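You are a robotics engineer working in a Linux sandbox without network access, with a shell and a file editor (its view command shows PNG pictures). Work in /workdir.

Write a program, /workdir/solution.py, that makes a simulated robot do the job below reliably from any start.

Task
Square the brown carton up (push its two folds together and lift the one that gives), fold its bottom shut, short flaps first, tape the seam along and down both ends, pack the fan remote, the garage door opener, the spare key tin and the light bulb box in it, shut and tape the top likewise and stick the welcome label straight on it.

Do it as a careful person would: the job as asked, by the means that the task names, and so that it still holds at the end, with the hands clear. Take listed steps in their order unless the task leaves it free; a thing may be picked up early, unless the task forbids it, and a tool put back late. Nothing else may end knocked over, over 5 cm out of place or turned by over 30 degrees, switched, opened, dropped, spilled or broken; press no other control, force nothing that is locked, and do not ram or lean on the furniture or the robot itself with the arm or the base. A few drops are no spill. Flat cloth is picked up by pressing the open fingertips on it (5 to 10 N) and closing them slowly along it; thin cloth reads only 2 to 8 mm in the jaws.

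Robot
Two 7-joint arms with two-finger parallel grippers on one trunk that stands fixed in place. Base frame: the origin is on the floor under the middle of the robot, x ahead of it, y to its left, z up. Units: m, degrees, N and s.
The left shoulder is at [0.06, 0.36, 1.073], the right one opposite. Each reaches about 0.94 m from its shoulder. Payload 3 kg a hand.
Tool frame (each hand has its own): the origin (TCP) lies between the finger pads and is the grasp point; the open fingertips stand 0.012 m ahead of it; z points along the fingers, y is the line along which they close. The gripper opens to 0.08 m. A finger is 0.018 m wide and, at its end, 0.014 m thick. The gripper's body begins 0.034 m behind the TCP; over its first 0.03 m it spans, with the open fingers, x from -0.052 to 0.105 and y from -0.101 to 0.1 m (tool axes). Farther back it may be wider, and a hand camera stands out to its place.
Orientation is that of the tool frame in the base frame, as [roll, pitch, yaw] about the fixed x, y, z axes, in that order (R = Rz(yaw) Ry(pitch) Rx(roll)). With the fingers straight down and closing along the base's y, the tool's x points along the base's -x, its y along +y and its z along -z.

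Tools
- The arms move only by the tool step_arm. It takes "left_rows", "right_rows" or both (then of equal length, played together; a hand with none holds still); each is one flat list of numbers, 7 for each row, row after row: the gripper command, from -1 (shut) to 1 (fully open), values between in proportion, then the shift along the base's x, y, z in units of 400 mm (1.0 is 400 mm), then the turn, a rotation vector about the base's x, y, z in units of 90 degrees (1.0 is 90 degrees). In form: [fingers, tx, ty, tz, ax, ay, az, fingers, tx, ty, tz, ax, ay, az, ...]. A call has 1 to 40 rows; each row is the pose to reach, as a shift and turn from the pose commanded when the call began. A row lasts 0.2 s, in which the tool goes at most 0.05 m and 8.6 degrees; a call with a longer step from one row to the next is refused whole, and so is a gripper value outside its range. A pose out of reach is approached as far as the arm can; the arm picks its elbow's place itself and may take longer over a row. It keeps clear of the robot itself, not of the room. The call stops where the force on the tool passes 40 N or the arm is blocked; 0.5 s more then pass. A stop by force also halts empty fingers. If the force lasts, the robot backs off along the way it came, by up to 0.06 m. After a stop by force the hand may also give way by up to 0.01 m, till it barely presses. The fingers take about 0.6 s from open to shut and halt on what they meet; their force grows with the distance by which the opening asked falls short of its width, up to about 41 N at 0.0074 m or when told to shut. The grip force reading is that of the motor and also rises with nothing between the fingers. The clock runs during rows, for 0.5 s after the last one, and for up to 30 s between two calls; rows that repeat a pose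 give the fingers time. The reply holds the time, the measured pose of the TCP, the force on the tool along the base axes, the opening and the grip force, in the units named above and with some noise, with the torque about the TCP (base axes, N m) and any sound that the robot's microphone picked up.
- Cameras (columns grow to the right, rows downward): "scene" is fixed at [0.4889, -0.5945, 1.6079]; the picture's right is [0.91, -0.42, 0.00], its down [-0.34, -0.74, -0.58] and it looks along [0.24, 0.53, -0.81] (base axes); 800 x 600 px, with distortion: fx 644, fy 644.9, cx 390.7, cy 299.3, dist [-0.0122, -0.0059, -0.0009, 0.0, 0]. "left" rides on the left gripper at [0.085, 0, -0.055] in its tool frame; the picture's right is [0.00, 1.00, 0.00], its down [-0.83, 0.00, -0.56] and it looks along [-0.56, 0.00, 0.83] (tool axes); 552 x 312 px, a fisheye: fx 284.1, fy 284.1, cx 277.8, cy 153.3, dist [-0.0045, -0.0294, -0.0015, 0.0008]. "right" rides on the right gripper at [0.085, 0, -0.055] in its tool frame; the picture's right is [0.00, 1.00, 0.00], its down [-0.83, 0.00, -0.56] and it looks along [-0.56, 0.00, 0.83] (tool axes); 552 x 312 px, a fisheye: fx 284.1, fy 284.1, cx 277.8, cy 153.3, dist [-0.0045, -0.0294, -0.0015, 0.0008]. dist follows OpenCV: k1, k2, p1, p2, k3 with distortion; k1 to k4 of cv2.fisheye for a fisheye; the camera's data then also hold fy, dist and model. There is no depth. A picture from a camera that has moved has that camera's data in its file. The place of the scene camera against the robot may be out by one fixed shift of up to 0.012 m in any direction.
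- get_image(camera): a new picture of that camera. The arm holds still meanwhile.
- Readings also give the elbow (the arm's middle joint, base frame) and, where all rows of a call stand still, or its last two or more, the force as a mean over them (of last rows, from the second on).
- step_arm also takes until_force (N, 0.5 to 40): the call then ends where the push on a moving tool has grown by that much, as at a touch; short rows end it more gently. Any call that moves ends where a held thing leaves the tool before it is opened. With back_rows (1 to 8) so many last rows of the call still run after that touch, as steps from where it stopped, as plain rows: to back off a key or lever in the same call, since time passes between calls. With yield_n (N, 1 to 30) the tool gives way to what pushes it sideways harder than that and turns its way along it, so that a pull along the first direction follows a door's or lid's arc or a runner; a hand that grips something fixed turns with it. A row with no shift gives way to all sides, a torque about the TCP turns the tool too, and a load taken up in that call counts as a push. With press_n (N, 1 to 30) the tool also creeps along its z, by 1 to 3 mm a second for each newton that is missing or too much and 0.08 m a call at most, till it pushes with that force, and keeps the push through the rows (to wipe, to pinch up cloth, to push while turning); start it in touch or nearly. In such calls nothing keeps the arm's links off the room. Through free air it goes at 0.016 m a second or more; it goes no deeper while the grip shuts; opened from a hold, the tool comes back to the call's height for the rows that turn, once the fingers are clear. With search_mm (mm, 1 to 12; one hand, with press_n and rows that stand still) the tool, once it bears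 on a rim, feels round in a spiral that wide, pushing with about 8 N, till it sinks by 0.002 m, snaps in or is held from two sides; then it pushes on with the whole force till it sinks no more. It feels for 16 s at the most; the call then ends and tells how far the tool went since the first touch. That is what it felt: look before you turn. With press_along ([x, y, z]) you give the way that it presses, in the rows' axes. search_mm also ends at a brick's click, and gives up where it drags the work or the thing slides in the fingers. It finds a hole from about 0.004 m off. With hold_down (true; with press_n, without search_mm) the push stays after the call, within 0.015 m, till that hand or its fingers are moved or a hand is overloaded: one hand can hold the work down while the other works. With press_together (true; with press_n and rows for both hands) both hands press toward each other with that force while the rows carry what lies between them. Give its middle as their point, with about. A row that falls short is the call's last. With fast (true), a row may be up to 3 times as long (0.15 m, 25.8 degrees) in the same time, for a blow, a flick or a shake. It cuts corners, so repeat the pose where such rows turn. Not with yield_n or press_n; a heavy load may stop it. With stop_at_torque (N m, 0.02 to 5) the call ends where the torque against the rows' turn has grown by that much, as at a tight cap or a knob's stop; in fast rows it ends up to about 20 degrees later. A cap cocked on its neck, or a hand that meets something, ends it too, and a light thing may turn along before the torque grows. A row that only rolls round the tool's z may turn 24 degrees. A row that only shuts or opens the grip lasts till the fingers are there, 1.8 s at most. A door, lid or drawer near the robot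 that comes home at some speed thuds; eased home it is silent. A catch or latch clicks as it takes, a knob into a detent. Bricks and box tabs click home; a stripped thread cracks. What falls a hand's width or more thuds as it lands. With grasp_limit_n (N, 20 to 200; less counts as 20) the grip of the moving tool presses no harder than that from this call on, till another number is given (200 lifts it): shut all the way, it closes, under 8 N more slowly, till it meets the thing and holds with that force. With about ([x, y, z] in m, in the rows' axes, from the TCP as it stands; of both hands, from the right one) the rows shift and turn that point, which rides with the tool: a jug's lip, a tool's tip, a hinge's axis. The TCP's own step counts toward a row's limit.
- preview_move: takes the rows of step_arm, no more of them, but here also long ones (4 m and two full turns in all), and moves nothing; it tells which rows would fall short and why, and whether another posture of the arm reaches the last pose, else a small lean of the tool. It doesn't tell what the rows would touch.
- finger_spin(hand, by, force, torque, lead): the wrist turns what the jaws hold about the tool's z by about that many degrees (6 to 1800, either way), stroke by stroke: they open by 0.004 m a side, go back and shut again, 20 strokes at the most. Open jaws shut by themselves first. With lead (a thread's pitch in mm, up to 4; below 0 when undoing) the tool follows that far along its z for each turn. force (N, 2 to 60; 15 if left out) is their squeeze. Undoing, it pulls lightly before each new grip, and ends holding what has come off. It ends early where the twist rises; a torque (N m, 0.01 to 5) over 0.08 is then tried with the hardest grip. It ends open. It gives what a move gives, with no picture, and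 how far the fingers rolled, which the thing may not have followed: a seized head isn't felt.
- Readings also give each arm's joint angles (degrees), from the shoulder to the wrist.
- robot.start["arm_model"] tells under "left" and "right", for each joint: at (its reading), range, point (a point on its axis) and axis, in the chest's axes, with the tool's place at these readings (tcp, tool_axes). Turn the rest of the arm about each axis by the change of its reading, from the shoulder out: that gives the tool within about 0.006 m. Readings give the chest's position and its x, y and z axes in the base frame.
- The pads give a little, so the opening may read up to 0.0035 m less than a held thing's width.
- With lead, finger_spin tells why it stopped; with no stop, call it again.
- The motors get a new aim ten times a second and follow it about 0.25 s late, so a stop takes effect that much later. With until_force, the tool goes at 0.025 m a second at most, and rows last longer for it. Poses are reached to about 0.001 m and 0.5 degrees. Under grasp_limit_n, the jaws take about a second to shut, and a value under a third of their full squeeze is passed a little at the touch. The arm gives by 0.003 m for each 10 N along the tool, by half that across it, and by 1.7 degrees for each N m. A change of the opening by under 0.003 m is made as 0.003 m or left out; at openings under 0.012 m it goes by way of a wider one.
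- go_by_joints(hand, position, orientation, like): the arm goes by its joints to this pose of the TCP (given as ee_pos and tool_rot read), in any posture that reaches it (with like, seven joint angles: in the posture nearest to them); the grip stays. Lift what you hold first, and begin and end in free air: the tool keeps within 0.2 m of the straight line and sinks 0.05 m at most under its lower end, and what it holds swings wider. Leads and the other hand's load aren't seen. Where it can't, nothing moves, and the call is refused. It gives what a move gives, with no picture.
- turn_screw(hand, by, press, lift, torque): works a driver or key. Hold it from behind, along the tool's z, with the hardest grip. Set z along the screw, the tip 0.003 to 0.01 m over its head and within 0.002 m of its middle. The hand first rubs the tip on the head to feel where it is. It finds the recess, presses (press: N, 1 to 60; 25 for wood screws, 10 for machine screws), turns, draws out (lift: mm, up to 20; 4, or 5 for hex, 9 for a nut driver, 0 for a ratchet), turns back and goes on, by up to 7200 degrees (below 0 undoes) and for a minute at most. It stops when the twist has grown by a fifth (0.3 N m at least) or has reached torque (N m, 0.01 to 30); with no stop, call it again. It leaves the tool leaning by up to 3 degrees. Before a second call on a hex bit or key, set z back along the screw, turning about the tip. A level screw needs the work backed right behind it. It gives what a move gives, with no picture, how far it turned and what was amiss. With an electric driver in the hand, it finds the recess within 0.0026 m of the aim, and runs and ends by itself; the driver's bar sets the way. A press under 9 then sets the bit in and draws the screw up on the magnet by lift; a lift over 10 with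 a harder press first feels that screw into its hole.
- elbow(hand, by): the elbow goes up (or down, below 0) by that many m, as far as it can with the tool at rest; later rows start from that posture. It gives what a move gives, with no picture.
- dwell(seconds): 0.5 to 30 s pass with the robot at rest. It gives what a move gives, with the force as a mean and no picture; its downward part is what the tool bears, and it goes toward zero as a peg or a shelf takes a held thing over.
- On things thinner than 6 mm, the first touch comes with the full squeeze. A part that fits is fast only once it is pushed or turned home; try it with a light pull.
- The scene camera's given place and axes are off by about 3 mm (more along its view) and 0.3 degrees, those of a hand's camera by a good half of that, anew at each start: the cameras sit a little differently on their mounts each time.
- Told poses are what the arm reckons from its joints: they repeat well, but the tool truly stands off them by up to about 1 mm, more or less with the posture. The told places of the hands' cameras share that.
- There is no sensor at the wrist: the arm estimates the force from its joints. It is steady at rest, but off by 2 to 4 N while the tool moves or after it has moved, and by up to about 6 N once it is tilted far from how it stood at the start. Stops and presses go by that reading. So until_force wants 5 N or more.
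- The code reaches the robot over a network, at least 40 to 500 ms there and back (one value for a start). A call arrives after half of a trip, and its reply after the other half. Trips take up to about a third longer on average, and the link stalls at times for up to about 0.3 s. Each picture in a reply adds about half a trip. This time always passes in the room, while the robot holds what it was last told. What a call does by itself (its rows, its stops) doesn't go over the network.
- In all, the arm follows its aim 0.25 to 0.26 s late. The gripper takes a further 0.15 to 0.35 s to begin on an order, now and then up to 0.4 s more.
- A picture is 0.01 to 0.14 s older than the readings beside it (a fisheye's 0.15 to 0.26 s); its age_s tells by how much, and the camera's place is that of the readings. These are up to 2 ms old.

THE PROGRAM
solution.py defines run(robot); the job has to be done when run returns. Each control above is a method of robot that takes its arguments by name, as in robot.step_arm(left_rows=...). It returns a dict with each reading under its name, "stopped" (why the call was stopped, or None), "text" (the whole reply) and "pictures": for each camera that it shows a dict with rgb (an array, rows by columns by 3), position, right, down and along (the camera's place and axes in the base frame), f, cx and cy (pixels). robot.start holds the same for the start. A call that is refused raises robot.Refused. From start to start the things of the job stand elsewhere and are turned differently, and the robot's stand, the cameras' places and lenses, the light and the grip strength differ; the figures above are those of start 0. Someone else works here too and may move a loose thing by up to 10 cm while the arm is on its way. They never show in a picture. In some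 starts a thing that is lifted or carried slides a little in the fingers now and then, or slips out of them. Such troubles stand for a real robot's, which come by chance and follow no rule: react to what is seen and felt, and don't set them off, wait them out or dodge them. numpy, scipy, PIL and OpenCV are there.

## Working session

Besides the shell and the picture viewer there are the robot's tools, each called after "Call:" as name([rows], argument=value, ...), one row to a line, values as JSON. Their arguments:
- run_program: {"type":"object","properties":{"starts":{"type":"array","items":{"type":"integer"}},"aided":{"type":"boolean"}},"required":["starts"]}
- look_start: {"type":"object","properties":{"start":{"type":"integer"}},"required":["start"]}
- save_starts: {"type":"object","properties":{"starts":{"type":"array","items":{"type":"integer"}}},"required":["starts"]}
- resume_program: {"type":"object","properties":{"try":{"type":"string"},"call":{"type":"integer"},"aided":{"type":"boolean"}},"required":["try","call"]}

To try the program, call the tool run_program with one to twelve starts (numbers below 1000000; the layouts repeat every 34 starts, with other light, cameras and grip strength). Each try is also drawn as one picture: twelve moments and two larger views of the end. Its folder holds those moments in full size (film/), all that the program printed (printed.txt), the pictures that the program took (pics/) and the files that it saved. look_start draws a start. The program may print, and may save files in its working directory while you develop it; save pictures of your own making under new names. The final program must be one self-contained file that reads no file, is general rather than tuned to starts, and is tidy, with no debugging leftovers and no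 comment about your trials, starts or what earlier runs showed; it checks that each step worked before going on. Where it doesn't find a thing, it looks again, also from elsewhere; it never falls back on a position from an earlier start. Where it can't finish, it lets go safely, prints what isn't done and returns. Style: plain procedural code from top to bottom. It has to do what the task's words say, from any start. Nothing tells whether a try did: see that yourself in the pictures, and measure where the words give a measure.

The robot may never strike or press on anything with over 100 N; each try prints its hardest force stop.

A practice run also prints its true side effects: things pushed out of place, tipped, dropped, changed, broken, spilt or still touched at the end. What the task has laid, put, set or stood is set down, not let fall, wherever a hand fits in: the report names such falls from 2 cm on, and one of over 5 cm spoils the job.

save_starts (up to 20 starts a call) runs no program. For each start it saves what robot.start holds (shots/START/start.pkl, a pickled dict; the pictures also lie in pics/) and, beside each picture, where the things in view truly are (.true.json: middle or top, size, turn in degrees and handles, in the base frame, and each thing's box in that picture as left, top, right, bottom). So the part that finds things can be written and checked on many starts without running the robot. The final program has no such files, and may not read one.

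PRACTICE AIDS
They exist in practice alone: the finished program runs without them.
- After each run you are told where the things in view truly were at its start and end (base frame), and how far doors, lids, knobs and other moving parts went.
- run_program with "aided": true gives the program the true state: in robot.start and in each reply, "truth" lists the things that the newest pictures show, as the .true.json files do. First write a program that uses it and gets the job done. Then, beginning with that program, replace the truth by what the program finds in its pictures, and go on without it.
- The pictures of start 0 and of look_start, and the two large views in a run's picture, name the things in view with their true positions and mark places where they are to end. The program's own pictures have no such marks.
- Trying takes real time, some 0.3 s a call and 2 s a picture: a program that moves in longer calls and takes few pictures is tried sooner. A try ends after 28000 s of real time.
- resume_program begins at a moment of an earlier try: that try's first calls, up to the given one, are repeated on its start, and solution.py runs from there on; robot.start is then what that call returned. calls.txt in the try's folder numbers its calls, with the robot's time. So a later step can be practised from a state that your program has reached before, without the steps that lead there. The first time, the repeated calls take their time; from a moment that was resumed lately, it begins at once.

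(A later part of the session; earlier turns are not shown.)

```bash
cd /workdir/runs; grep -v '^\s*$' 114_start206/printed.txt | sed -n '/===== 3/,$p' | grep -vE 'carton \[|^run|pic |^  q|^Letting' | cut -c1-170 | sed -n '12,80p'
```

```text
stage short flaps in
pinch t280 |l [0.504, -0.174, 0.992] F[-0.5, -2.0, 1.3] w0.003
pinch t298 |l [0.53, -0.334, 0.992] F[-1.5, -1.8, 2.4] w0.003
BOX [ 0.6131 -0.2382] yaw 8.9 skew 2.4 err [-0.5  0.8] -0.1 true skew 2.4  bbf=40.7 bw=92.4 fbf=40.9 lbf=90.3 lw=87.6 rbf=90.3
stage creased
   locate tape gun sure 1.00 [ 0.6596 -0.7994] 0.5 err [-2.4  0.6] 0.5 z0.769 tilt 0
shut t349 |l [0.552, -0.249, 0.938] F[-0.6, -2.2, 20.0] w0.0284
grip t359 |r [0.62, -0.817, 0.769] F[0.2, 0.8, -0.4] w0.0218
   GUN taken centre [ 0.  -0.5 11. ] handle [ -5.   1. -15.] ff 40.8 M [-0.14, 0.26, -0.11]  bbf=90.3 bw=89.1 fbf=90.3 ftf=1 lbf=90.2 ltf=0 lw=90.9 rbf=90.2 rw=90.9
   GUN poised centre [-1.   0.5 11. ] handle [ -6.   1. -15.] ff 41.2 M [-0.33, -0.07, 0.39]  bbf=90.3 bw=89.1 fbf=90.3 ftf=0.9 lbf=90.2 ltf=0 lw=90.9 rbf=90.2 rw=90.9
feel 0.0014 t379 |l [0.552, -0.249, 0.938] F[-0.7, -2.0, 20.2] w0.0284 |r [0.772, -0.212, 1.059] F[4.2, 1.1, -4.1] w0.0218
   HEARD t381 heard: rip
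   HEARD t383 heard: rip
   HEARD t390 heard: rip
feel 0.0014 t390 |l [0.552, -0.249, 0.938] F[-0.2, -2.4, 19.9] w0.0284 |r [0.74, -0.218, 1.12] F[3.9, -0.2, 4.2] w0.0218
   HEARD t392 heard: rip
held t402 |l [0.572, -0.173, 0.938] F[-5.7, 0.6, 25.8] w0.0403
   HEARD t409 heard: rip, rip, rip, rip, rip
   HEARD t424 heard: rip, rip
feel -0.0023 t424 |l [0.576, -0.172, 0.939] F[0.5, -1.4, 24.9] w0.0403 |r [0.332, -0.282, 0.997] F[-6.7, -0.1, -3.0] w0.0218
   HEARD t427 heard: rip
   HEARD t434 heard: snap
   HEARD t447 heard: thud
   STOP stopped in row 13 (right hand): the held thing left the tool; the commanded pose is now the measured one
FAILED Failed('the tape gun has slipped out of the fingers') ['tape:1412', 'put_gun:966', 'go:172', 'move:1765', 'move:163']
 t447 |l [0.573, -0.172, 0.981] F[1.1, -0.8, -0.5] w0.0403 |r [0.627, -0.792, 0.879] F[-0.1, 1.2, -0.7] w0.0
   locate tape gun sure 0.13 [ 0.6306 -0.8758] 24.7 err [-21.4  55.2] 8.7 z0.767 tilt 176
   fallen tape gun [0.32 0.46 0.55 0.35 0.33 0.43 0.58] [ 0.4752 -0.944 ] -168 (130, 6) err [-176.8  -13. ] -4.0 z0.767 tilt 176
   locate tape gun sure 0.30 [ 0.6305 -0.8994] 14.8 err [-21.5  31.6] -1.2 z0.767 tilt 176
   fallen tape gun [0.27 0.4  0.53 0.35 0.25 0.39 0.47] [ 0.4712 -0.944 ] -174 (-90, 21) err [-180.8  -13. ] -10.0 z0.767 tilt 176
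   locate tape gun sure 0.26 [ 0.6345 -0.9024] 14.2 err [-17.5  28.6] -1.8 z0.767 tilt 176
   fallen tape gun [0.28 0.48 0.52 0.46 0.35 0.5  0.47] [ 0.4392 -0.956 ] -174 (-90, 21) err [-212.8  -25. ] -10.0 z0.767 tilt 176
   locate tape gun sure 0.30 [ 0.4779 -0.9714] -165.9 err [-174.1  -40.4] -1.9 z0.767 tilt 176
   fallen tape gun [0.31 0.46 0.54 0.4  0.33 0.46 0.57] [ 0.4752 -0.94  ] -168 (130, 6) err [-176.8   -9. ] -4.0 z0.767 tilt 176
DRAG [0.0309 0.0951 0.    ] 0 0 [ 0.  0. -1.]
   STOP stopped in row 14 (right hand): the force on the tool passed its limit at 40 N (the readings are from after the stop); the commanded pose is now the m
FAILED Failed('a move of the right hand ended early (stopped in row 14 (right hand): the force on the tool passed its limit at 40 N (the readings are from after the stop)
 t503 |l [0.42, 0.3, 1.12] F[-0.7, -0.9, 0.7] w0.0799 |r [0.474, -0.837, 0.753] F[0.1, 2.1, 3.9] w0.0099
   locate tape gun sure 0.31 [ 0.6309 -0.8994] 14.7 err [-21.1  31.6] -1.3 z0.767 tilt 176
   fallen tape gun [0.27 0.4  0.53 0.35 0.25 0.39 0.48] [ 0.4712 -0.944 ] -174 (-90, 21) err [-180.8  -13. ] -10.0 z0.767 tilt 176
   locate tape gun sure 0.30 [ 0.4735 -0.9786] -166.4 err [-178.5  -47.6] -2.4 z0.767 tilt 176
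   fallen tape gun [0.28 0.46 0.51 0.43 0.35 0.49 0.46] [ 0.4392 -0.952 ] -174 (-90, 21) err [-212.8  -21. ] -10.0 z0.767 tilt 176
   locate tape gun sure 0.29 [ 0.479  -0.9718] -165.9 err [-173.   -40.8] -1.9 z0.767 tilt 176
   fallen tape gun [0.31 0.47 0.55 0.41 0.34 0.46 0.57] [ 0.4752 -0.94  ] -168 (130, 6) err [-176.8   -9. ] -4.0 z0.767 tilt 176
DRAG [0.0309 0.0951 0.    ] 0 0 [ 0.  0. -1.]
   STOP stopped in row 13 (right hand): the force on the tool passed its limit at 40 N (the readings are from after the stop); the commanded pose is now the m
FAILED Failed('a move of the right hand ended early (stopped in row 13 (right hand): the force on the tool passed its limit at 40 N (the readings are from after the stop)
 t547 |l [0.42, 0.3, 1.14] F[0.1, -0.3, 0.6] w0.0799 |r [0.474, -0.837, 0.753] F[1.8, 0.0, 0.4] w0.0086
   locate tape gun sure 0.30 [ 0.6309 -0.8995] 14.7 err [-21.1  31.5] -1.3 z0.767 tilt 176
   fallen tape gun [0.27 0.4  0.53 0.35 0.26 0.38 0.47] [ 0.4712 -0.944 ] -174 (-90, 21) err [-180.8  -13. ] -10.0 z0.767 tilt 176
   locate tape gun sure 0.28 [ 0.4741 -0.9788] -166.3 err [-177.9  -47.8] -2.3 z0.767 tilt 176
   fallen tape gun [0.28 0.46 0.52 0.45 0.35 0.49 0.46] [ 0.4392 -0.952 ] -174 (-90, 21) err [-212.8  -21. ] -10.0 z0.767 tilt 176
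   locate tape gun sure 0.30 [ 0.4782 -0.9716] -166.0 err [-173.8  -40.6] -2.0 z0.767 tilt 176
   fallen tape gun [0.31 0.47 0.55 0.4  0.34 0.46 0.58] [ 0.4752 -0.94  ] -168 (130, 6) err [-176.8   -9. ] -4.0 z0.767 tilt 176
DRAG [0.0309 0.0951 0.    ] 0 0 [ 0.  0. -1.]
   locate tape gun sure 0.30 [ 0.6305 -0.8997] 14.7 err [-21.5  31.3] -1.3 z0.767 tilt 176
   fallen tape gun [0.27 0.4  0.53 0.35 0.27 0.39 0.47] [ 0.4712 -0.944 ] -174 (-90, 21) err [-180.8  -13. ] -10.0 z0.767 tilt 176
DRAG [ 0.0407  0.0914 -0.    ] 0 0 [ 0.  0. -1.]
   locate tape gun sure 0.26 [ 0.469  -0.9776] -165.5 err [-183.   -46.6] -1.5 z0.767 tilt 176
   fallen tape gun [0.27 0.39 0.53 0.35 0.26 0.38 0.46] [ 0.4712 -0.944 ] -174 (-90, 21) err [-180.8  -13. ] -10.0 z0.767 tilt 176
   locate tape gun sure 0.29 [ 0.4724 -0.9784] -166.6 err [-179.6  -47.4] -2.6 z0.767 tilt 176
   fallen tape gun [0.28 0.46 0.5  0.44 0.35 0.49 0.47] [ 0.4352 -0.952 ] -174 (-90, 21) err [-216.8  -21. ] -10.0 z0.767 tilt 176
   locate tape gun sure 0.28 [ 0.4788 -0.9722] -165.9 err [-173.2  -41.2] -1.9 z0.767 tilt 176
   fallen tape gun [0.31 0.46 0.53 0.4  0.33 0.45 0.55] [ 0.4712 -0.944 ] -168 (130, 6) err [-180.8  -13. ] -4.0 z0.767 tilt 176
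DRAG [0.0309 0.0951 0.    ] 0 0 [ 0.  0. -1.]
   locate tape gun sure 0.27 [ 0.4692 -0.9775] -165.5 err [-182.8  -46.5] -1.5 z0.767 tilt 176
   fallen tape gun [0.27 0.4  0.52 0.34 0.26 0.38 0.47] [ 0.4712 -0.944 ] -174 (-90, 21) err [-180.8  -13. ] -10.0 z0.767 tilt 176
   locate tape gun sure 0.29 [ 0.4732 -0.9784] -166.4 err [-178.8  -47.4] -2.4 z0.767 tilt 176
   fallen tape gun [0.28 0.47 0.5  0.45 0.35 0.51 0.47] [ 0.4392 -0.928 ] 180 (-130, 17) err [-212.8    3. ] -16.0 z0.767 tilt 176
```

```bash
cd /workdir/w; cat p2_vision.py; cat pv.py; grep -nE 'pic|fallen tape' ../runs/114_start206/printed.txt | grep -B1 -m4 fallen | cut -c1-80
```

```text
# ---------------------------------------------------------------- colours

# Ranges of log brightness, log red/green and log green/blue, all relative to the table's grey.
TINTS = {
    "grey": ((-0.55, 1.5), (-0.11, 0.11), (-0.12, 0.14)),
    "black": ((-4.0, -0.62), (-0.35, 0.14), (-0.45, 0.14)),
    "slate": ((-0.6, 0.6), (-0.2, -0.02), (-0.3, -0.05)),
    "blue": ((-1.2, 0.3), (-1.2, -0.12), (-1.2, -0.24)),
    "card": ((-2.0, 0.4), (0.105, 0.33), (0.19, 0.55)),
    "tape": ((-1.4, 0.4), (0.24, 0.62), (0.5, 1.1)),
    "red": ((-1.2, 0.5), (0.55, 3.0), (-0.35, 0.35)),
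    "yellow": ((-0.8, 0.8), (-0.02, 0.33), (0.55, 3.0)),
    "pale": ((0.0, 1.5), (-0.04, 0.11), (0.26, 0.7)),           # yellow under glare
}


def grid(*axes):
    return np.stack(np.meshgrid(*axes, indexing="ij"), -1)


def block(low, high, spacing=0.007):
    """Points that fill a block."""
    return grid(*(np.linspace(a, b, 1 + math.ceil((b - a) / spacing)) for a, b in zip(low, high))).reshape(-1, 3)


def read(view, image, points):
    """An image's values where a view shows these points (rows by columns of them); NaN where it doesn't."""
    pixels = project(view, points).astype(np.float32)
    return cv2.remap(image, pixels[..., 0], pixels[..., 1], cv2.INTER_LINEAR, borderValue=(np.nan,) * 3)


def develop(view):
    """Add to a picture its colours relative to the table, and how well each pixel has each tint."""
    rgb = cv2.GaussianBlur(view["rgb"].astype(np.float32), (0, 0), 0.7) + 3
    if view["model"] == "fisheye":
        row, column = (np.indices(rgb.shape[:2]) - vec(view["cy"], view["cx"])[:, None, None]) / view["f"]
        fingers = (row > 0.22 + np.maximum(0, abs(column) - 0.48) * 0.7) & (abs(column) > 0.27 + np.maximum(0, row - 0.45))
        rgb[fingers | (np.hypot(row, column) > 0.97)] = np.nan
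    table = np.log(read(view, rgb, grid(np.arange(0.5, 0.85, 0.008), np.arange(-0.9, 0.25, 0.008), [TABLE])[:, :, 0]))
    table = np.median(table[(np.ptp(table, axis=-1) < 0.22) & (table.max(-1) > math.log(60))], 0)
    logs = np.log(rgb) - table
    plain = ((np.ptp(logs, axis=-1) < 0.15) & (logs.max(-1) > -0.4)).astype(np.float32)[..., None]
    light = cv2.GaussianBlur(np.dstack([np.nan_to_num(logs) * plain, plain]), (0, 0), 25)
    logs -= light[..., :3] / (light[..., 3:] + 0.05)
    view["colour"] = np.exp(logs)
    r, g, b = logs.transpose(2, 0, 1)
    restored = np.where(rgb[..., 0] > 248, np.maximum(r, g + np.minimum(0.2, 0.55 * (g - b))), r)    # red is the first to burn out
    view["bright"] = np.clip(g, -0.2, 0.4)
    for name, ranges in TINTS.items():
        values = np.maximum(np.maximum(restored, g), b), (r if name == "pale" else restored) - g, g - b
        view[name] = np.min([np.clip(np.minimum(value - low, high - value) / soft + 0.5, 0, 1)
                             for value, (low, high), soft in zip(values, ranges, (0.12, 0.04, 0.05))], 0)
    headroom = np.clip(math.log(258) - table[1], 0.05, 0.2)
    view["white"] = np.minimum(view["grey"], np.clip(1.6 * g / headroom - 0.3, 0, 1))
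    return view


def tinted(view, tints):
    return np.max([view[tint] for tint in tints.split()], 0)


# ---------------------------------------------------------------- matching shapes

def square(centre, extent, cell, height):
    span = np.arange(-round(extent / cell), round(extent / cell) + 1) * cell
    return grid(centre[0] + span, centre[1] + span, [height])[:, :, 0]


def match(view, tints, weights, places):
    """The likeliest few places of a thing on a level grid: each as its score, x, y and yaw.

    weights tells for a yaw how much each of the tints counts in the cells around the thing's middle.
    """
    maps = [np.nan_to_num(read(view, tinted(view, tint), places)) for tint in tints]
    peaks, distinct = [], []
    for yaw in range(0, 360, 6):
        score = sum(cv2.matchTemplate(seen, weight.astype(np.float32), cv2.TM_CCORR) for seen, weight in zip(maps, weights(yaw)))
        margin = (len(places) - len(score)) // 2
        i, j = np.unravel_index(score.argmax(), score.shape)
        peaks.append((score[i, j], *places[i + margin, j + margin, :2], yaw))
    for peak in sorted(peaks, reverse=True):
        if all(abs(wrap(peak[3] - other[3], 180)) > 15 or math.dist(peak[1:3], other[1:3]) > 0.015 for other in distinct):
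            distinct.append(peak)
    return distinct[:4]


def oblong(length, breadth, along=0.0, across=0.0):
    return lambda u, v: (abs(u - along) < length / 2) & (abs(v - across) < breadth / 2)


def border(length, breadth, gap, thickness):
    return without(*(oblong(length + 2 * d, breadth + 2 * d) for d in (gap + thickness, gap)))


def dots(radius, alongs, across=0.0):
    return lambda u, v: np.min([np.hypot(u - along, v - across) for along in alongs], 0) < radius


def without(whole, part):
    return lambda u, v: whole(u, v) & ~part(u, v)


def outline(parts):
    """Points on the outline of convex plane parts, as blends of all their corners, and its outward normals there."""
    corners = np.vstack(parts).astype(np.float32)
    starts = np.cumsum([0, *map(len, parts)])
    hulls = [a + cv2.convexHull(corners[a:b], returnPoints=False)[:, 0] for a, b in zip(starts, starts[1:])]
    blends, normals = [], []
    for hull in hulls:
        ring = np.append(hull, hull[0])
        way = np.cumsum([0, *np.linalg.norm(np.diff(corners[ring], axis=0), axis=1)])
        count = max(12, round(way[-1] / 3))
        for k in np.interp((np.arange(count) + 0.5) / count * way[-1], way, range(len(ring))):
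            (i, j), share = ring[int(k):int(k) + 2], k % 1
            side = corners[j] - corners[i]
            normal = unit(side)[::-1] * (1, -1)
            outside = (corners[i] + side * share + normal * 2).tolist()
            if all(cv2.pointPolygonTest(corners[other], outside, False) < 0 for other in hulls):
                blends.append(np.bincount((i, j), (1 - share, share), len(corners)))
                normals.append(normal)
    return np.array(blends), np.array(normals)


def edges(view, tints, lines, offsets):
    """The offset at which each line across an outline leaves the tints (or NaN), and whether the line is in view."""
    profile = read(view, tinted(view, tints), lines)
    steps = np.nan_to_num(cv2.filter2D(profile, -1, np.float32([[1] * 6 + [0] + [-1] * 6]) / 6))[:, 6:-6]
    nearest = (steps * (1 - 0.3 * abs(offsets[6:-6]) / offsets[-7])).argmax(1)
    window = nearest[:, None] + np.arange(2, 11)
    slope = np.take_along_axis((np.gradient(read(view, view["colour"], lines), axis=1) ** 2).sum(-1), window, 1) ** 2 + 1e-12
    edge = (slope * offsets[window]).sum(1) / slope.sum(1)
    return np.where(steps.max(1) > 0.45, edge, np.nan), np.isfinite(profile).all(1)


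def fit_outline(view, tints, shape, guess, reaches=(8, 4, 3)):
    """Adjust a shape's parameters till its outline follows the edge of the tints in a view.

    shape gives the corners of its convex parts; reaches are the ranges, in pixels, of the searches for the edge.
    Returns the parameters and the share of the outline that lies on an edge.
    """
    values = vec(*guess)
    axes = frame(np.vstack(shape(*values)).mean(0) - view["position"], view["right"]) / (view["f"], view["f"], 1)

    def seen(parameters):
        rays = [(part - view["position"]) @ np.linalg.inv(axes).T for part in shape(*parameters)]
        return [ray[:, :2] / np.maximum(ray[:, 2:], 0.03) for ray in rays]

    for reach in reaches:
        corners, (blends, normals) = np.vstack(seen(values)), outline(seen(values))
        offsets = np.arange(-reach - 3, reach + 3.1, 0.5)
        lines = (blends @ corners)[:, None] + normals[:, None] * offsets[:, None]
        edge, in_view = edges(view, tints, view["position"] + lines @ axes.T[:2] + axes[:, 2], offsets)
        found = np.isfinite(edge)
        if found.sum() < 12:
            return values, 0.0
        moves = np.stack([np.vstack(seen(values + step)) - corners for step in np.eye(len(values)) * 1e-4], -1) / 1e-4
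        effect = np.einsum("si,sc,cip->sp", normals[found], blends[found], moves, optimize=True)
        effect = np.column_stack([effect, np.ones(len(effect))])        # the last unknown is how far blur swells the outline
        damping, misses = block_diag(0.02 * np.einsum("cip,ciq->pq", moves, moves), 0.05 * len(effect)), edge[found]
        for scale in np.geomspace(reach, reach / 4, 8):
            weighted = effect.T / (1 + (misses / scale) ** 2)
            change = np.linalg.solve(weighted @ effect + damping, weighted @ edge[found])
            misses = edge[found] - effect @ change
        values = values + change[:-1]
    return values, (abs(misses) < 1.6).sum() / max(in_view.sum(), 0.7 * len(in_view))


def placed(x, y, yaw, *parts):
    return [vec(x, y, 0) + np.reshape(part, (-1, 3)) @ rot(UP, yaw).T for part in parts]


def cuboid(length, breadth, low, high, along=0.0, across=0.0):
    return grid((along - length / 2, along + length / 2), (across - breadth / 2, across + breadth / 2), (low, high))


def disc(radius, height, along, across):
    return [vec(along, across, height) + heading(yaw) * radius for yaw in range(0, 360, 15)]


# ---------------------------------------------------------------- things on the table

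FLAT, GUN, LABEL = "flat carton", "tape gun", "welcome label"
TIN, OPENER, REMOTE, BULB = "spare key tin", "garage door opener", "fan remote", "light bulb box"
SIZES = {TIN: vec(0.080, 0.050, 0.024), OPENER: vec(0.070, 0.045, 0.020),
         REMOTE: vec(0.105, 0.040, 0.020), BULB: vec(0.085, 0.038, 0.038)}
COLOURS = {TIN: "red", OPENER: "black", REMOTE: "white", BULB: "yellow pale"}
LABEL_HEIGHT, LABEL_LENGTH, LABEL_BREADTH = 0.815, 0.114, 0.076
# How the tape gun can come to rest: its roll about its length, and its pitch.
RIGHT_WAY_UP, ON_ITS_BACK = (0, 0), (180, 4)
ON_EDGE_OR_LEANING = (-90, 21), (90, 7), (-90, -25), (-130, 17), (130, 6)
REMOTE_BUTTONS, OPENER_BUTTONS = (-0.018, 0.002, 0.022, 0.042), (-0.015, 0.015)

# To find a thing: patches (tints, weight, region) at a height, within an extent, on cells of some size.
# To place it exactly: parts whose outline is the edge of some tints.
Looks = namedtuple("Looks", "patches height extent cell tints parts")
LOOKS = {
    TIN: Looks([("red", 0.6, border(0.066, 0.034, 0, 0.007)), ("grey", 0.5, oblong(0.06, 0.028)),
                ("red", -0.5, oblong(0.06, 0.028))], 0.764, 0.05, 0.003,
               "grey", [cuboid(0.064, 0.03, 0.764, 0.764)]),
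    OPENER: Looks([("black", 0.7, without(oblong(0.068, 0.043), dots(0.014, OPENER_BUTTONS))),
                   ("black", -0.5, border(0.07, 0.045, 0.006, 0.012)), ("black", -0.7, dots(0.008, OPENER_BUTTONS)),
                   ("grey", 0.3, dots(0.008, OPENER_BUTTONS))], 0.76, 0.07, 0.003,
                  "grey slate", [disc(0.011, 0.761, along, 0) for along in OPENER_BUTTONS]),
    REMOTE: Looks([("slate", 1.0, dots(0.004, REMOTE_BUTTONS, 0.003)),
                   ("slate black", -1.0, without(oblong(0.1, 0.036), dots(0.008, REMOTE_BUTTONS, 0.003))),
                   ("bright", 0.5, oblong(0.1, 0.036)), ("bright", -0.5, border(0.105, 0.04, 0, 0.008))], 0.761, 0.068, 0.002,
                  "slate", [disc(0.0057, 0.761, along, 0.003) for along in REMOTE_BUTTONS]),
    BULB: Looks([("yellow pale", 1.15, oblong(0.085, 0.04)), ("yellow pale", -0.7, border(0.085, 0.04, 0.008, 0.012))],
                0.762, 0.075, 0.003, "yellow pale", [cuboid(0.085, 0.038, TABLE, 0.778)]),
    LABEL: Looks([("grey", 0.4, oblong(0.096, 0.076, -0.009)), ("blue", 0.5, oblong(0.016, 0.07, 0.048)),
                  ("black slate card tape", 0.4, without(oblong(0.1, 0.112, 0.028), oblong(0.116, 0.082)))], 0.816, 0.1, 0.003,
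                 "grey", [cuboid(0.096, LABEL_BREADTH, 0.816, 0.816, -0.0095)]),
    GUN: Looks([("red", 0.5, oblong(0.13, 0.02, -0.087, -0.0175)), ("red", 0.5, dots(0.03, [0.038], 0.0095))], 0.785, 0.16, 0.004,
               "red", [cuboid(0.13, 0.021, 0.754, 0.784, -0.088, -0.0175), disc(0.037, 0.795, 0.036, 0.0095)]),
    FLAT: Looks([("card", 1.0, oblong(0.38, 0.26)), ("card", -1.0, border(0.38, 0.26, 0.005, 0.02))], 0.75, 0.27, 0.006,
                "card", [cuboid(0.375, 0.263, 0.743, 0.751)]),
}


def locate(view, name, near, radius, raised=0.0):
    """A thing's middle and direction, if a view shows it within a radius of a place and raised so far off the table."""
    looks, finds = LOOKS[name], []
    view = {**view, "position": view["position"] - UP * raised}
    cells = square((0, 0), looks.extent, looks.cell, 0)

    def weights(yaw):
        masks = [region(cells @ heading(yaw), cells @ heading(yaw + 90)) for _, _, region in looks.patches]
        return [mask * weight / mask.sum() for mask, (_, weight, _) in zip(masks, looks.patches)]

    places = square(near, looks.extent + radius, looks.cell, looks.height)
    for score, *place in match(view, [tints for tints, _, _ in looks.patches], weights, places):
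        (x, y, yaw), quality = fit_outline(view, looks.tints, lambda *at: placed(*at, *looks.parts), place, (5, 3, 3))
        finds.append((score * min(1, quality / 0.8), vec(x, y, 0), heading(yaw)))
    sure, centre, along = max(finds, key=lambda find: find[0])
    dbg('   locate', name, 'sure %.2f' % sure, centre[:2], round(yaw_of(along), 1), err(name, centre, along))
    if sure < 0.6:
        return locate_fallen(view, name, near, radius) if name in S.handled else None
    if name == GUN:
        S.gun_rest = RIGHT_WAY_UP
    if name in SIZES:
        S.sizes[name] = SIZES[name]
    if name == FLAT:
        slots = [centre - along * 0.03 * way + left_of(along) * np.r_[-0.12:-0.06:0.005, 0.06:0.12:0.005][:, None] for way in (1, -1)]
        darkness = [np.nanmean(read(view, view["colour"], slot[:, None] + along * np.arange(-0.008, 0.009, 0.001)[:, None] + UP * 0.751).min(1))
                    for slot in slots]
        along = along if darkness[0] < darkness[1] else -along
    return centre, along


def gun_model(rest):
    """Points that fill the tape gun as it rests, and the tint of each: 1 for red, 2 for tape, 3 for its side plate."""
    points = block((-0.153, -0.063, -0.029), (0.155, 0.064, 0.027), 0.003)
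    u, v, w = points.T
    red = (oblong(0.132, 0.021, -0.087, -0.0175)(u, v) & (abs(w) < 0.015)) | (dots(0.037, [0.038], 0.0095)(u, v) & (w > -0.027))
    strip = (abs(v + 1.5 * u - 0.16) < 0.004) & (abs(u - 0.11) < 0.025)
    tape = (dots(0.054, [0.038], 0.0095)(u, v) | dots(0.013, [0.1425], -0.051)(u, v) | strip) & (abs(w) < 0.024)
    plate = (u > -0.038) & (v > -0.04 - 0.15 * u) & (v < np.minimum(0.022, 0.073 - 0.85 * u)) & (w < -0.027)
    tints = np.select([red, tape, plate], [1, 2, 3])
    points = points[tints > 0] @ (rot(Y, -rest[1]) @ rot(X, rest[0])).T
    return points + UP * (TABLE - points[:, 2].min()), tints[tints > 0]


def match_model(view, tints, model, near, radius):
    """The likeliest place of a thing, as score, x, y and yaw, by drawing its model as the camera would see it.

    tints tells how much each counts; the model is points and, from 1 on, the number of each one's tint.
    """
    (body, numbers), cell = model, 0.004
    half, height = round((1.2 * np.abs(body[:, :2]).max() + 0.035) / cell), body[:, 2].mean()
    eye = view["position"] - at_height(near, 0)

    def weights(yaw):
        points = body @ rot(UP, yaw).T
        order = np.argsort(points @ (eye - UP * height))
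        cast = points + (eye - points) * (height - points[:, 2:]) / (eye[2] - points[:, 2:])
        drawing = np.zeros((2 * half + 1,) * 2)
        drawing[tuple(np.clip(np.rint(cast[order, :2] / cell).astype(int) + half, 0, 2 * half).T)] = numbers[order]
        masks = [(drawing == k + 1).astype(np.float32) for k in range(len(tints))]
        return [(mask - 0.25 * cv2.dilate(mask, np.ones((9, 9)))) * weight / (mask.sum() + 1) for mask, weight in zip(masks, tints.values())]

    return match(view, tints, weights, square(near, half * cell + radius, cell, height))[0]


def locate_fallen(view, name, near, radius):
    """The middle and direction of the tape gun or of an item, whichever way up it rests."""
    def bounds(size):
        """Of the remote, only the upper face stands out from the table."""
        return size * (-0.5, -0.5, name == REMOTE) + UP * TABLE, size * (0.5, 0.5, 1) + UP * TABLE

    def item_model(size):
        points = block(*bounds(size), 0.003)
        return points, np.ones(len(points))

    if name == GUN:
        tints, model, rests = {"red": 1.0, "tape": 0.5}, gun_model, (RIGHT_WAY_UP, ON_ITS_BACK, *ON_EDGE_OR_LEANING)
    else:
        tints, model = {COLOURS[name]: 1.7}, item_model
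        rests = [size for size in SIZES[name][np.array([[0, 1, 2], [0, 2, 1], [1, 2, 0]])] if size[2] < 2.5 * size[1]]
    roughly = max(match_model(view, tints, model(rest), near, radius) for rest in rests[:4])[1:3]
    finds = []
    for rest in rests:
        sure, *place = match_model(view, tints, model(rest), roughly, 0.05)
        if name != GUN:
            place, quality = fit_outline(view, COLOURS[name], lambda *at: placed(*at, grid(*zip(*bounds(rest)))), place, (5, 3, 3))
            sure *= quality
        finds.append((sure, vec(*place[:2], 0), heading(place[2]), rest))
    sure, centre, along, rest = max(finds, key=lambda find: find[0]); dbg('   fallen', name, np.round([find[0] for find in finds], 2), centre[:2], round(yaw_of(along)), rest, err(name, centre, along))
    if sure < 0.53:
        return None
    if name == GUN:
        S.gun_rest = rest
    else:
        look_alikes = *obstacles(name)[:5], (*S.places[GUN], vec(0.31, 0.13, 0.06))
        if clearance(np.linspace(view["position"], at_height(centre, 0.76), 80), look_alikes) < 0.003:
            return None
        S.sizes[name] = rest
    return centre, along


def share(views, tints, points):
    """How much of these points have the tints, in the view that shows it best."""
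    return max(np.nan_to_num(read(view, tinted(view, tints), np.reshape(points, (1, -1, 3)))).mean() for view in views)


# ---------------------------------------------------------------- the carton once it is opened

HALF_LENGTH, HALF_WIDTH = 0.11375, 0.0835
FLAP = 0.082
BOTTOM_RIM, TOP_RIM = 0.922, 0.843      # height of the long flaps' creases, with that face up


# How far the left and the right long flap are bent at each stage of shutting a face.
STAGES = {"open": (0, 0), "short flaps in": (0, 0), "half creased": (40, 0), "creased": (40, 40), "shut": (90, 90)}


def box_shape(rim, stage):
    """The standing carton by its place and skew, with its flaps as they are at a stage of shutting it."""
    parts = [cuboid(2 * HALF_LENGTH, 2 * HALF_WIDTH - 0.01, TABLE, rim), cuboid(2 * HALF_LENGTH - 0.01, 2 * HALF_WIDTH, TABLE, rim)]
    for side, fold in zip((1, -1), STAGES[stage]):
        parts.append(cuboid(0.216, 0.0035, 0, FLAP) @ rot(X, side * fold).T + (0, side * 0.0815, rim))
        if stage == "open":
            parts.append(cuboid(0.0035, 0.152, rim, rim + FLAP - 0.003, side * 0.112))
    parts[:2] = [np.vstack(parts[:2])]
    return lambda x, y, yaw, skew: placed(x, y, yaw, *(part + part[..., 1:2] * X * sin(skew) for part in parts))


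def tube_shape(slant):
    """The carton lying on its side, by the middle of the wall that it lies on and the others' lean beyond a slant."""
    tube = cuboid(2 * HALF_LENGTH, 0.263, 0, 2 * HALF_WIDTH)
    return lambda x, y, yaw, skew: placed(
        x, y, yaw, tube * (1, 1, cos(slant + skew)) + tube[..., 2:] * X * sin(slant + skew) + UP * TABLE)


def upended_shape(x, y, yaw, skew):
    """The carton with its bottom shut, standing on one end."""
    box = cuboid(0.184, 2 * HALF_WIDTH, TABLE, TABLE + 2 * HALF_LENGTH)
    return placed(x, y, yaw, box + box[..., 1:2] * UP * sin(skew))


def locate_carton(views, shapes, centre, along):
    """Which of the shapes the carton has, with its middle, direction and skew; the search spreads out from a guess."""
    for dx, dy in sorted(itertools.product((0, -0.055, 0.055, -0.11, 0.11), repeat=2), key=np.linalg.norm):
        guess, finds = (centre[0] + dx, centre[1] + dy, yaw_of(along), 0), []
        for number, shape in enumerate(shapes):
            best = max((fit_outline(view, "card tape", shape, guess, (24, 16, 10, 5)) for view in views), key=lambda fit: fit[1])[0]
            values, qualities = map(np.array, zip(*(fit_outline(view, "card tape", shape, best) for view in views)))
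            finds.append((qualities.mean() * (np.ptp(values[:, :2], axis=0).max() < 0.02), number, *values.mean(0)))
        quality, number, x, y, yaw, skew = max(finds); dbg('   carton', np.round([find[0] for find in finds], 2))
        if quality > 0.63:
            return number, vec(x, y, 0), heading(yaw), skew
import sys,glob,pickle,cv2,numpy as np
def load(f):
    Q=pickle.load(open(f,'rb')); Q['rgb']=cv2.imdecode(Q['png'],1)[...,::-1].copy(); return Q
def sheet(ims,cols,w,out='/workdir/w/t.png'):
    ims=[cv2.resize(i,(w,int(i.shape[0]*w/i.shape[1])),interpolation=cv2.INTER_AREA if i.shape[1]>w else cv2.INTER_LINEAR) for i in ims]
    rows=[]
    for k in range(0,len(ims),cols):
        r=ims[k:k+cols]; h=max(i.shape[0] for i in r)
        r=[np.pad(i,((0,h-i.shape[0]),(0,0),(0,0))) for i in r]; r+=[np.zeros((h,w,3),np.uint8)]*(cols-len(r)); rows.append(np.hstack(r))
    cv2.imwrite(out,np.vstack(rows))
if __name__=='__main__':
    cols,w=int(sys.argv[1]),int(sys.argv[2]); ims=[]
    for f in sys.argv[3:]:
        i=load(f)['rgb'][...,::-1].copy() if f.endswith('pkl') else cv2.imread(f)
        cv2.putText(i,f.split('/')[-1][:-4],(4,16),0,.55,(0,255,255),2); ims.append(i)
    sheet(ims,cols,w)
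158:  pic 31 right
160:   fallen tape gun [0.32 0.46 0.55 0.35 0.33 0.43 0.58] [ 0.4752 -0.944 ] -1
161:  pic 32 right
163:   fallen tape gun [0.27 0.4  0.53 0.35 0.25 0.39 0.47] [ 0.4712 -0.944 ] -1
164:  pic 33 right
166:   fallen tape gun [0.28 0.48 0.52 0.46 0.35 0.5  0.47] [ 0.4392 -0.956 ] -1
167:  pic 34 right
169:   fallen tape gun [0.31 0.46 0.54 0.4  0.33 0.46 0.57] [ 0.4752 -0.94  ] -1
```

```bash
cd /workdir/w; R=../runs/114_start206; python pv.py 2 552 $R/v031_right.pkl $R/v032_right.pkl $R/v033_right.pkl $R/v034_right.pkl; cat off.py; ls $R/film
```

```text
import glob,json,pickle,sys,time
for f in sorted(glob.glob('/workdir/w/p[0-9]_*.py')): exec(compile(open(f).read(),f,'exec'))
np.set_printoptions(precision=4,suppress=True,linewidth=170)
def start(s): return pickle.load(open(f'/workdir/shots/{s}/start.pkl','rb'))
def tru(s):
    T={}
    for c in ['scene','left','right']:
        for t in json.load(open(f'/workdir/shots/{s}/pics/000_{c}.true.json'))['things']: T[t['name']]=t
    return T
def load(f):
    Q=pickle.load(open(f,'rb')); Q['rgb']=cv2.imdecode(Q['png'],1)[...,::-1].copy(); return Q
def sheet(ims,cols,w,out='/workdir/w/t.png'):
    ims=[cv2.resize(i,(w,int(i.shape[0]*w/i.shape[1])),interpolation=cv2.INTER_AREA if i.shape[1]>w else cv2.INTER_LINEAR) for i in ims]
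    rows=[]
    for k in range(0,len(ims),cols):
        r=ims[k:k+cols]; h=max(i.shape[0] for i in r)
        r=[np.pad(i,((0,h-i.shape[0]),(0,0),(0,0))) for i in r]; r+=[np.zeros((h,w,3),np.uint8)]*(cols-len(r)); rows.append(np.hstack(r))
    cv2.imwrite(out,np.vstack(rows))
dbg=lambda *a: None
err=lambda *a: ''
00_0s.png
01_44s.png
02_86s.png
03_147s.png
04_216s.png
05_315s.png
06_447s.png
07_623s.png
08_815s.png
09_1008s.png
10_1189s.png
11_1332s.png
```

View /workdir/w/t.png

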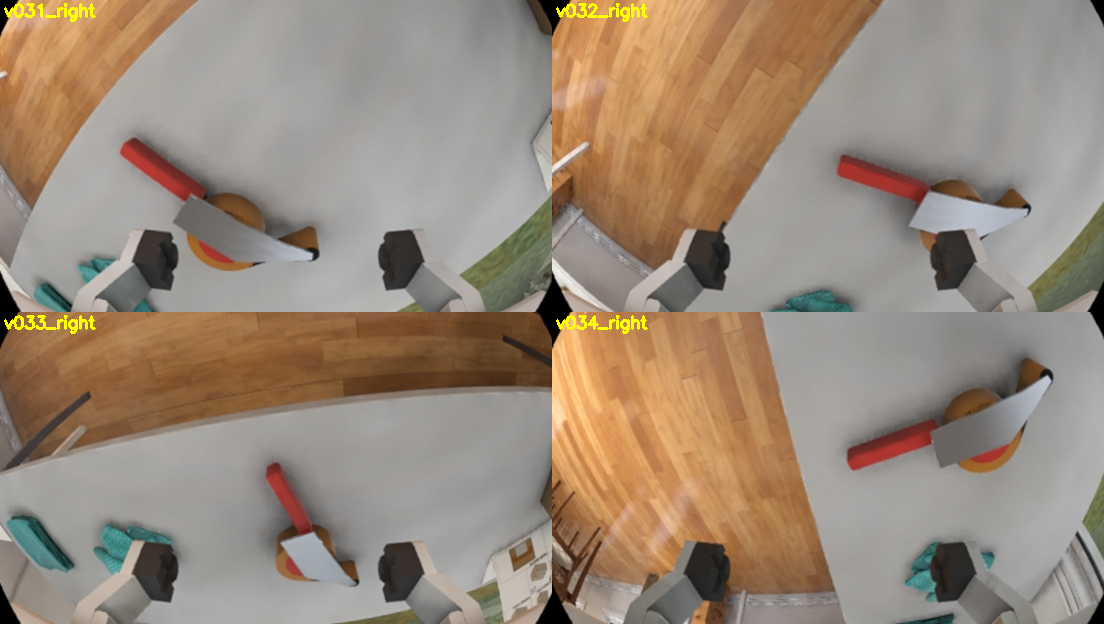

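```bash
cd /workdir/runs; grep -v '^\s*$' 114_start207/printed.txt | sed -n '/GUN poised/,$p' | grep -vE 'carton \[|pic ' | cut -c1-150 | head -30; echo; for d in 111* 114* 090*; do echo $d $(grep -A1 -E 'locate welcome label sure 1' $d/printed.txt | sed -n '/  q \[/p' | tail -1 | cut -d']' -f1) $(grep -A1 '^in t' $d/printed.txt | tail -1 | cut -d']' -f1) $(grep -E 'locate welcome label sure 1' $d/printed.txt | sed -n 2p | cut -c35-60); done; grep -B12 'STOP.*at 40 N' 114_start208/printed.txt | grep -E 'locate|set|grip' | cut -c1-120;  grep -A12 'STOP.*at 40 N' 114_start208/printed.txt | grep -E 'locate|set|grip' | cut -c1-120
```

```text
   GUN poised centre [ 1.   0.5 13. ] handle [ -5.   0. -16.] ff 19.9 M [0.31, -0.23, -0.47]  bbf=90.3 bw=90.4 fbf=90.3 lbf=90.1 ltf=0 lw=89.6 rbf=90.
  q [59, 47, -3, 72, -38, 57, -85] [-20, 46, 27, 63, 54, 90, 74]
  q [59, 47, -3, 72, -38, 57, -85] [-19, 50, 26, 66, 53, 87, 69]
feel -0.0021 t366 |l [0.554, -0.247, 0.938] F[0.0, -0.3, 20.1] w0.028 |r [0.767, -0.212, 1.06] F[4.9, -0.4, -5.4] w0.022
   HEARD t368 heard: rip
run t368 |r [0.758, -0.213, 1.073] F[4.9, -0.2, -5.6] w0.0228
run t370 |r [0.758, -0.212, 1.101] F[4.3, -0.1, -6.3] w0.0228
run t372 |r [0.738, -0.217, 1.127] F[1.8, -0.2, -6.0] w0.022
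   HEARD t376 heard: snap, rip
feel 0.0007 t376 |l [0.554, -0.247, 0.938] F[0.6, -1.2, 19.1] w0.028 |r [0.737, -0.216, 1.119] F[1.0, -0.6, 3.4] w0.022
   HEARD t378 heard: rip
run t378 |r [0.704, -0.221, 1.119] F[3.5, 0.1, 12.3] w0.022
held t387 |l [0.573, -0.172, 0.938] F[-6.7, 1.4, 25.9] w0.0396
  q [39, 33, 8, 100, 45, 24, -75] [-27, 30, 28, 89, 58, 88, 64]
   HEARD t394 heard: rip, rip, rip, rip
run t394 |r [0.478, -0.259, 1.115] F[2.8, 0.2, 3.0] w0.0232
  q [39, 33, 8, 100, 45, 24, -75] [-37, -12, 22, 139, 70, 97, 26]
   HEARD t402 heard: rip
run t404 |r [0.322, -0.284, 0.995] F[-0.2, -1.6, -3.4] w0.022
  q [39, 33, 8, 100, 45, 24, -75] [-40, -16, 10, 169, 67, 98, -50]
   HEARD t408 heard: rip
feel -0.0061 t408 |l [0.574, -0.172, 0.938] F[-5.0, -0.1, 25.1] w0.0396 |r [0.334, -0.282, 0.995] F[-3.5, -1.4, -3.5] w0.023
   HEARD t411 heard: rip
run t411 |r [0.337, -0.282, 0.97] F[-2.1, -0.9, -2.1] w0.0236
  q [39, 33, 8, 100, 45, 24, -75] [-39, -8, 12, 166, 69, 94, -53]
run t414 |r [0.37, -0.276, 1.012] F[-0.3, -0.8, -5.7] w0.0236
run t416 |r [0.391, -0.273, 1.03] F[-1.9, -0.9, -5.5] w0.0236
   HEARD t418 heard: snap
run t418 |r [0.405, -0.271, 1.039] F[-4.7, -1.7, -3.4] w0.0236
  q [40, 29, 6, 100, 40, 28, -69] [-20, 20, 7, 92, -3, 67, -13]

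111_start158 q [39, 34, -12, 106, -90, 31, 38 q [33, 48, -13, 90, -91, 27, 37 [0.8107 0.112 ] 17.8 err [
111_start161 q [37, 31, -15, 108, -122, 18, 54 q [32, 48, -14, 89, -120, 14, 52 [0.8031 0.0797] -0.3 err [
111_start162 q [-43, 54, 60, 112, -146, 24, 12 q [-30, 67, 53, 93, -146, 21, 7 [0.8106 0.1173] -20.3 err
111_start163 q [28, 26, -8, 113, -156, 14, 76 q [24, 44, -6, 94, -156, 12, 76 [0.7861 0.1099] -10.7 err
111_start165 [0.8618 0.2006] -14.3 err
111_start167 [0.8295 0.1298] -24.9 err
111_start168 [0.8363 0.0907] 2.7 err [2
111_start169 q [32, 29, -13, 111, -132, 16, 61 q [28, 46, -13, 91, -132, 13, 61 [0.8029 0.1265] -0.1 err [
111_start190 q [39, 32, -17, 108, -121, 17, 54 q [33, 49, -15, 88, -120, 13, 52 [0.8051 0.0802] -0.2 err [
111_start191 q [40, 31, -15, 109, -120, 18, 53 q [34, 48, -14, 90, -118, 14, 51 [0.7922 0.0558] -1.3 err [
114_start200 q [36, 27, -12, 114, -127, 20, 57 q [31, 44, -12, 95, -127, 16, 58 [0.7833 0.0854] -0.8 err [
114_start201 q [-7, 40, 21, 122, -7, -33, -103 [0.8323 0.1273] -25.1 err
114_start202 q [42, 36, -23, 102, -113, 14, 50 q [34, 53, -20, 82, -108, 10, 46 [0.8347 0.0909] 2.6 err [0
114_start203 q [20, 28, 0, 113, -130, 21, 54 q [18, 45, -1, 94, -130, 18, 53 [0.7999 0.1312] 0.4 err [-
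114_start204 q [42, 40, -22, 99, -90, 21, 34 q [34, 56, -19, 80, -85, 18, 29 [0.8581 0.1019] 13.0 err [
114_start205 q [32, 41, -10, 101, -126, 20, 58 [0.7535 0.0793] 0.1 err [-
114_start206 [ 0.6717 -0.0198] 1.4 err
114_start207 [ 0.7919 -0.0106] 8.0 err
114_start208 q [35, 37, -21, 99, -128, 10, 59 q [31, 56, -22, 77, -120, 4, 54 [0.854 0.1318] -0.1 err [
114_start209 q [44, 28, -14, 114, -113, 23, 50 q [38, 44, -13, 96, -115, 19, 51 [0.7545 0.0296] 0.0 err [-
090_start137 q [33, 41, -11, 100, -126, 19, 58 [0.7532 0.0774] -0.1 err [
090_start141 q [42, 28, -12, 114, -114, 24, 50 q [36, 44, -10, 96, -115, 20, 49 [0.7515 0.0301] -0.4 err [
090_start142 [0.7268 0.1079] -3.7 err [
090_start144 q [33, 41, -12, 101, -119, 21, 55 [0.7553 0.0987] 4.7 err [-
090_start145 q [-36, 59, 61, 109, -145, 22, 5 q [-23, 72, 55, 88, -142, 19, -2 [0.7847 0.0192] -29.7 err
090_start146 q [51, 47, -34, 89, -113, 1, 54 q [40, 63, -28, 69, -89, 0, 30 [0.8505 0.0087] -6.5 err [
090_start147 q [47, 45, -35, 95, -93, 8, 39 q [35, 60, -28, 76, -82, 7, 28 [0.8813 0.117 ] 7.7 err [
090_start148 q [49, 39, -15, 98, -74, 38, 31 q [42, 53, -16, 84, -74, 34, 29 [0.7966 0.0369] 22.8 err [
090_start149 q [32, 29, -13, 111, -132, 17, 60 q [28, 46, -13, 92, -133, 13, 62 [0.8035 0.1313] 0.2 err [-
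090_start96 q [48, 38, -19, 100, -98, 19, 38 q [40, 54, -16, 81, -94, 16, 33 [ 0.8036 -0.0193] 0.1 err
   locate spare key tin sure 0.98 [0.757  0.0964] -171.7 err [-2.   0.4] 0.3 z0.752 tilt 0
```

```bash
cd /workdir/runs; grep -A24 'STOP.*at 40 N' 114_start208/printed.txt | grep -E 'locate|set|grip|tin \{' | cut -c1-150; grep 'FAILED' 114_start208/printed.txt | rev | cut -c1-120 | rev; grep -n "" 114_start208/calls.txt | awk '$2>478 && $2<492' | cut -d: -f2; for d in 114_start207 ; do grep -n "" $d/calls.txt | awk '$2>300 && $2<330' | cut -d: -f2 | tr '\n' ';'; done; sed -n 1555,1570p ../solution.py | head -5; grep -n "def slide_item" ../solution.py
```

```text
   spare key tin {'centre': [0.708, 0.033, 0.752], 'size': [0.08, 0.05, 0.024], 'yaw': 0.0, 'tilt': 0, 'foot_top_z': [0.74, 0.764]}
   locate spare key tin sure 1.03 [0.71  0.033] 0.2 err [ 2. -0.] 0.2 z0.752 tilt 0
   locate spare key tin sure 1.01 [0.7075 0.0337] 0.4 err [-0.5  0.7] 0.4 z0.752 tilt 0
grip t522 |l [0.707, 0.034, 0.758] F[0.8, 0.7, -0.9] w0.0499
set t528 |l [0.64, -0.145, 0.759] F[1.1, 0.7, -1.1] w0.072
   locate spare key tin sure 1.03 [ 0.6422 -0.1458] -0.1 err [ 1.2 -0.8] -0.1 z0.752 tilt 0
grip t545 |r [0.617, -0.146, 0.767] F[0.2, -0.6, 1.6] w0.0499
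set t561 |r [0.602, -0.417, 0.781] F[1.9, -0.8, 1.9] w0.0659
213 478.8 s step_arm
214 478.9 s get_image
215 485.8 s step_arm
216 489.0 s step_arm
217 490.3 s step_arm
218 491.0 s step_arm
135 302.0 s dwell;136 303.4 s step_arm;137 304.6 s step_arm;138 305.6 s step_arm;139 308.4 s step_arm;140 311.6 s go_by_joints;141 313.3 s step_arm;142 313.4 s get_image;143 313.6 s get_image;144 317.5 s step_arm;145 321.1 s step_arm;146 321.2 s get_image;147 326.8 s step_arm;148 328.2 s step_arm;    hand_at = hand_points(size[1] + 0.022) @ DOWN.T + UP * (TABLE + 0.017)
    taken_up = np.vstack([hand_at - X * 0.03, hand_at + X * 0.03, item_points(name, 0 * X, X)])
    turns = [rot(UP, yaw - yaw_of(along)) for yaw in (0, 180)]
    turn, tilt = min(turns, key=lambda Q: -(Q @ R)[0, 2] + 0.01 * (Q @ R)[0, 0]), rot(X, -33 * stands_up(name))

1521:def slide_item(name):bash: rev: command not found
bash: rev: command not found
```

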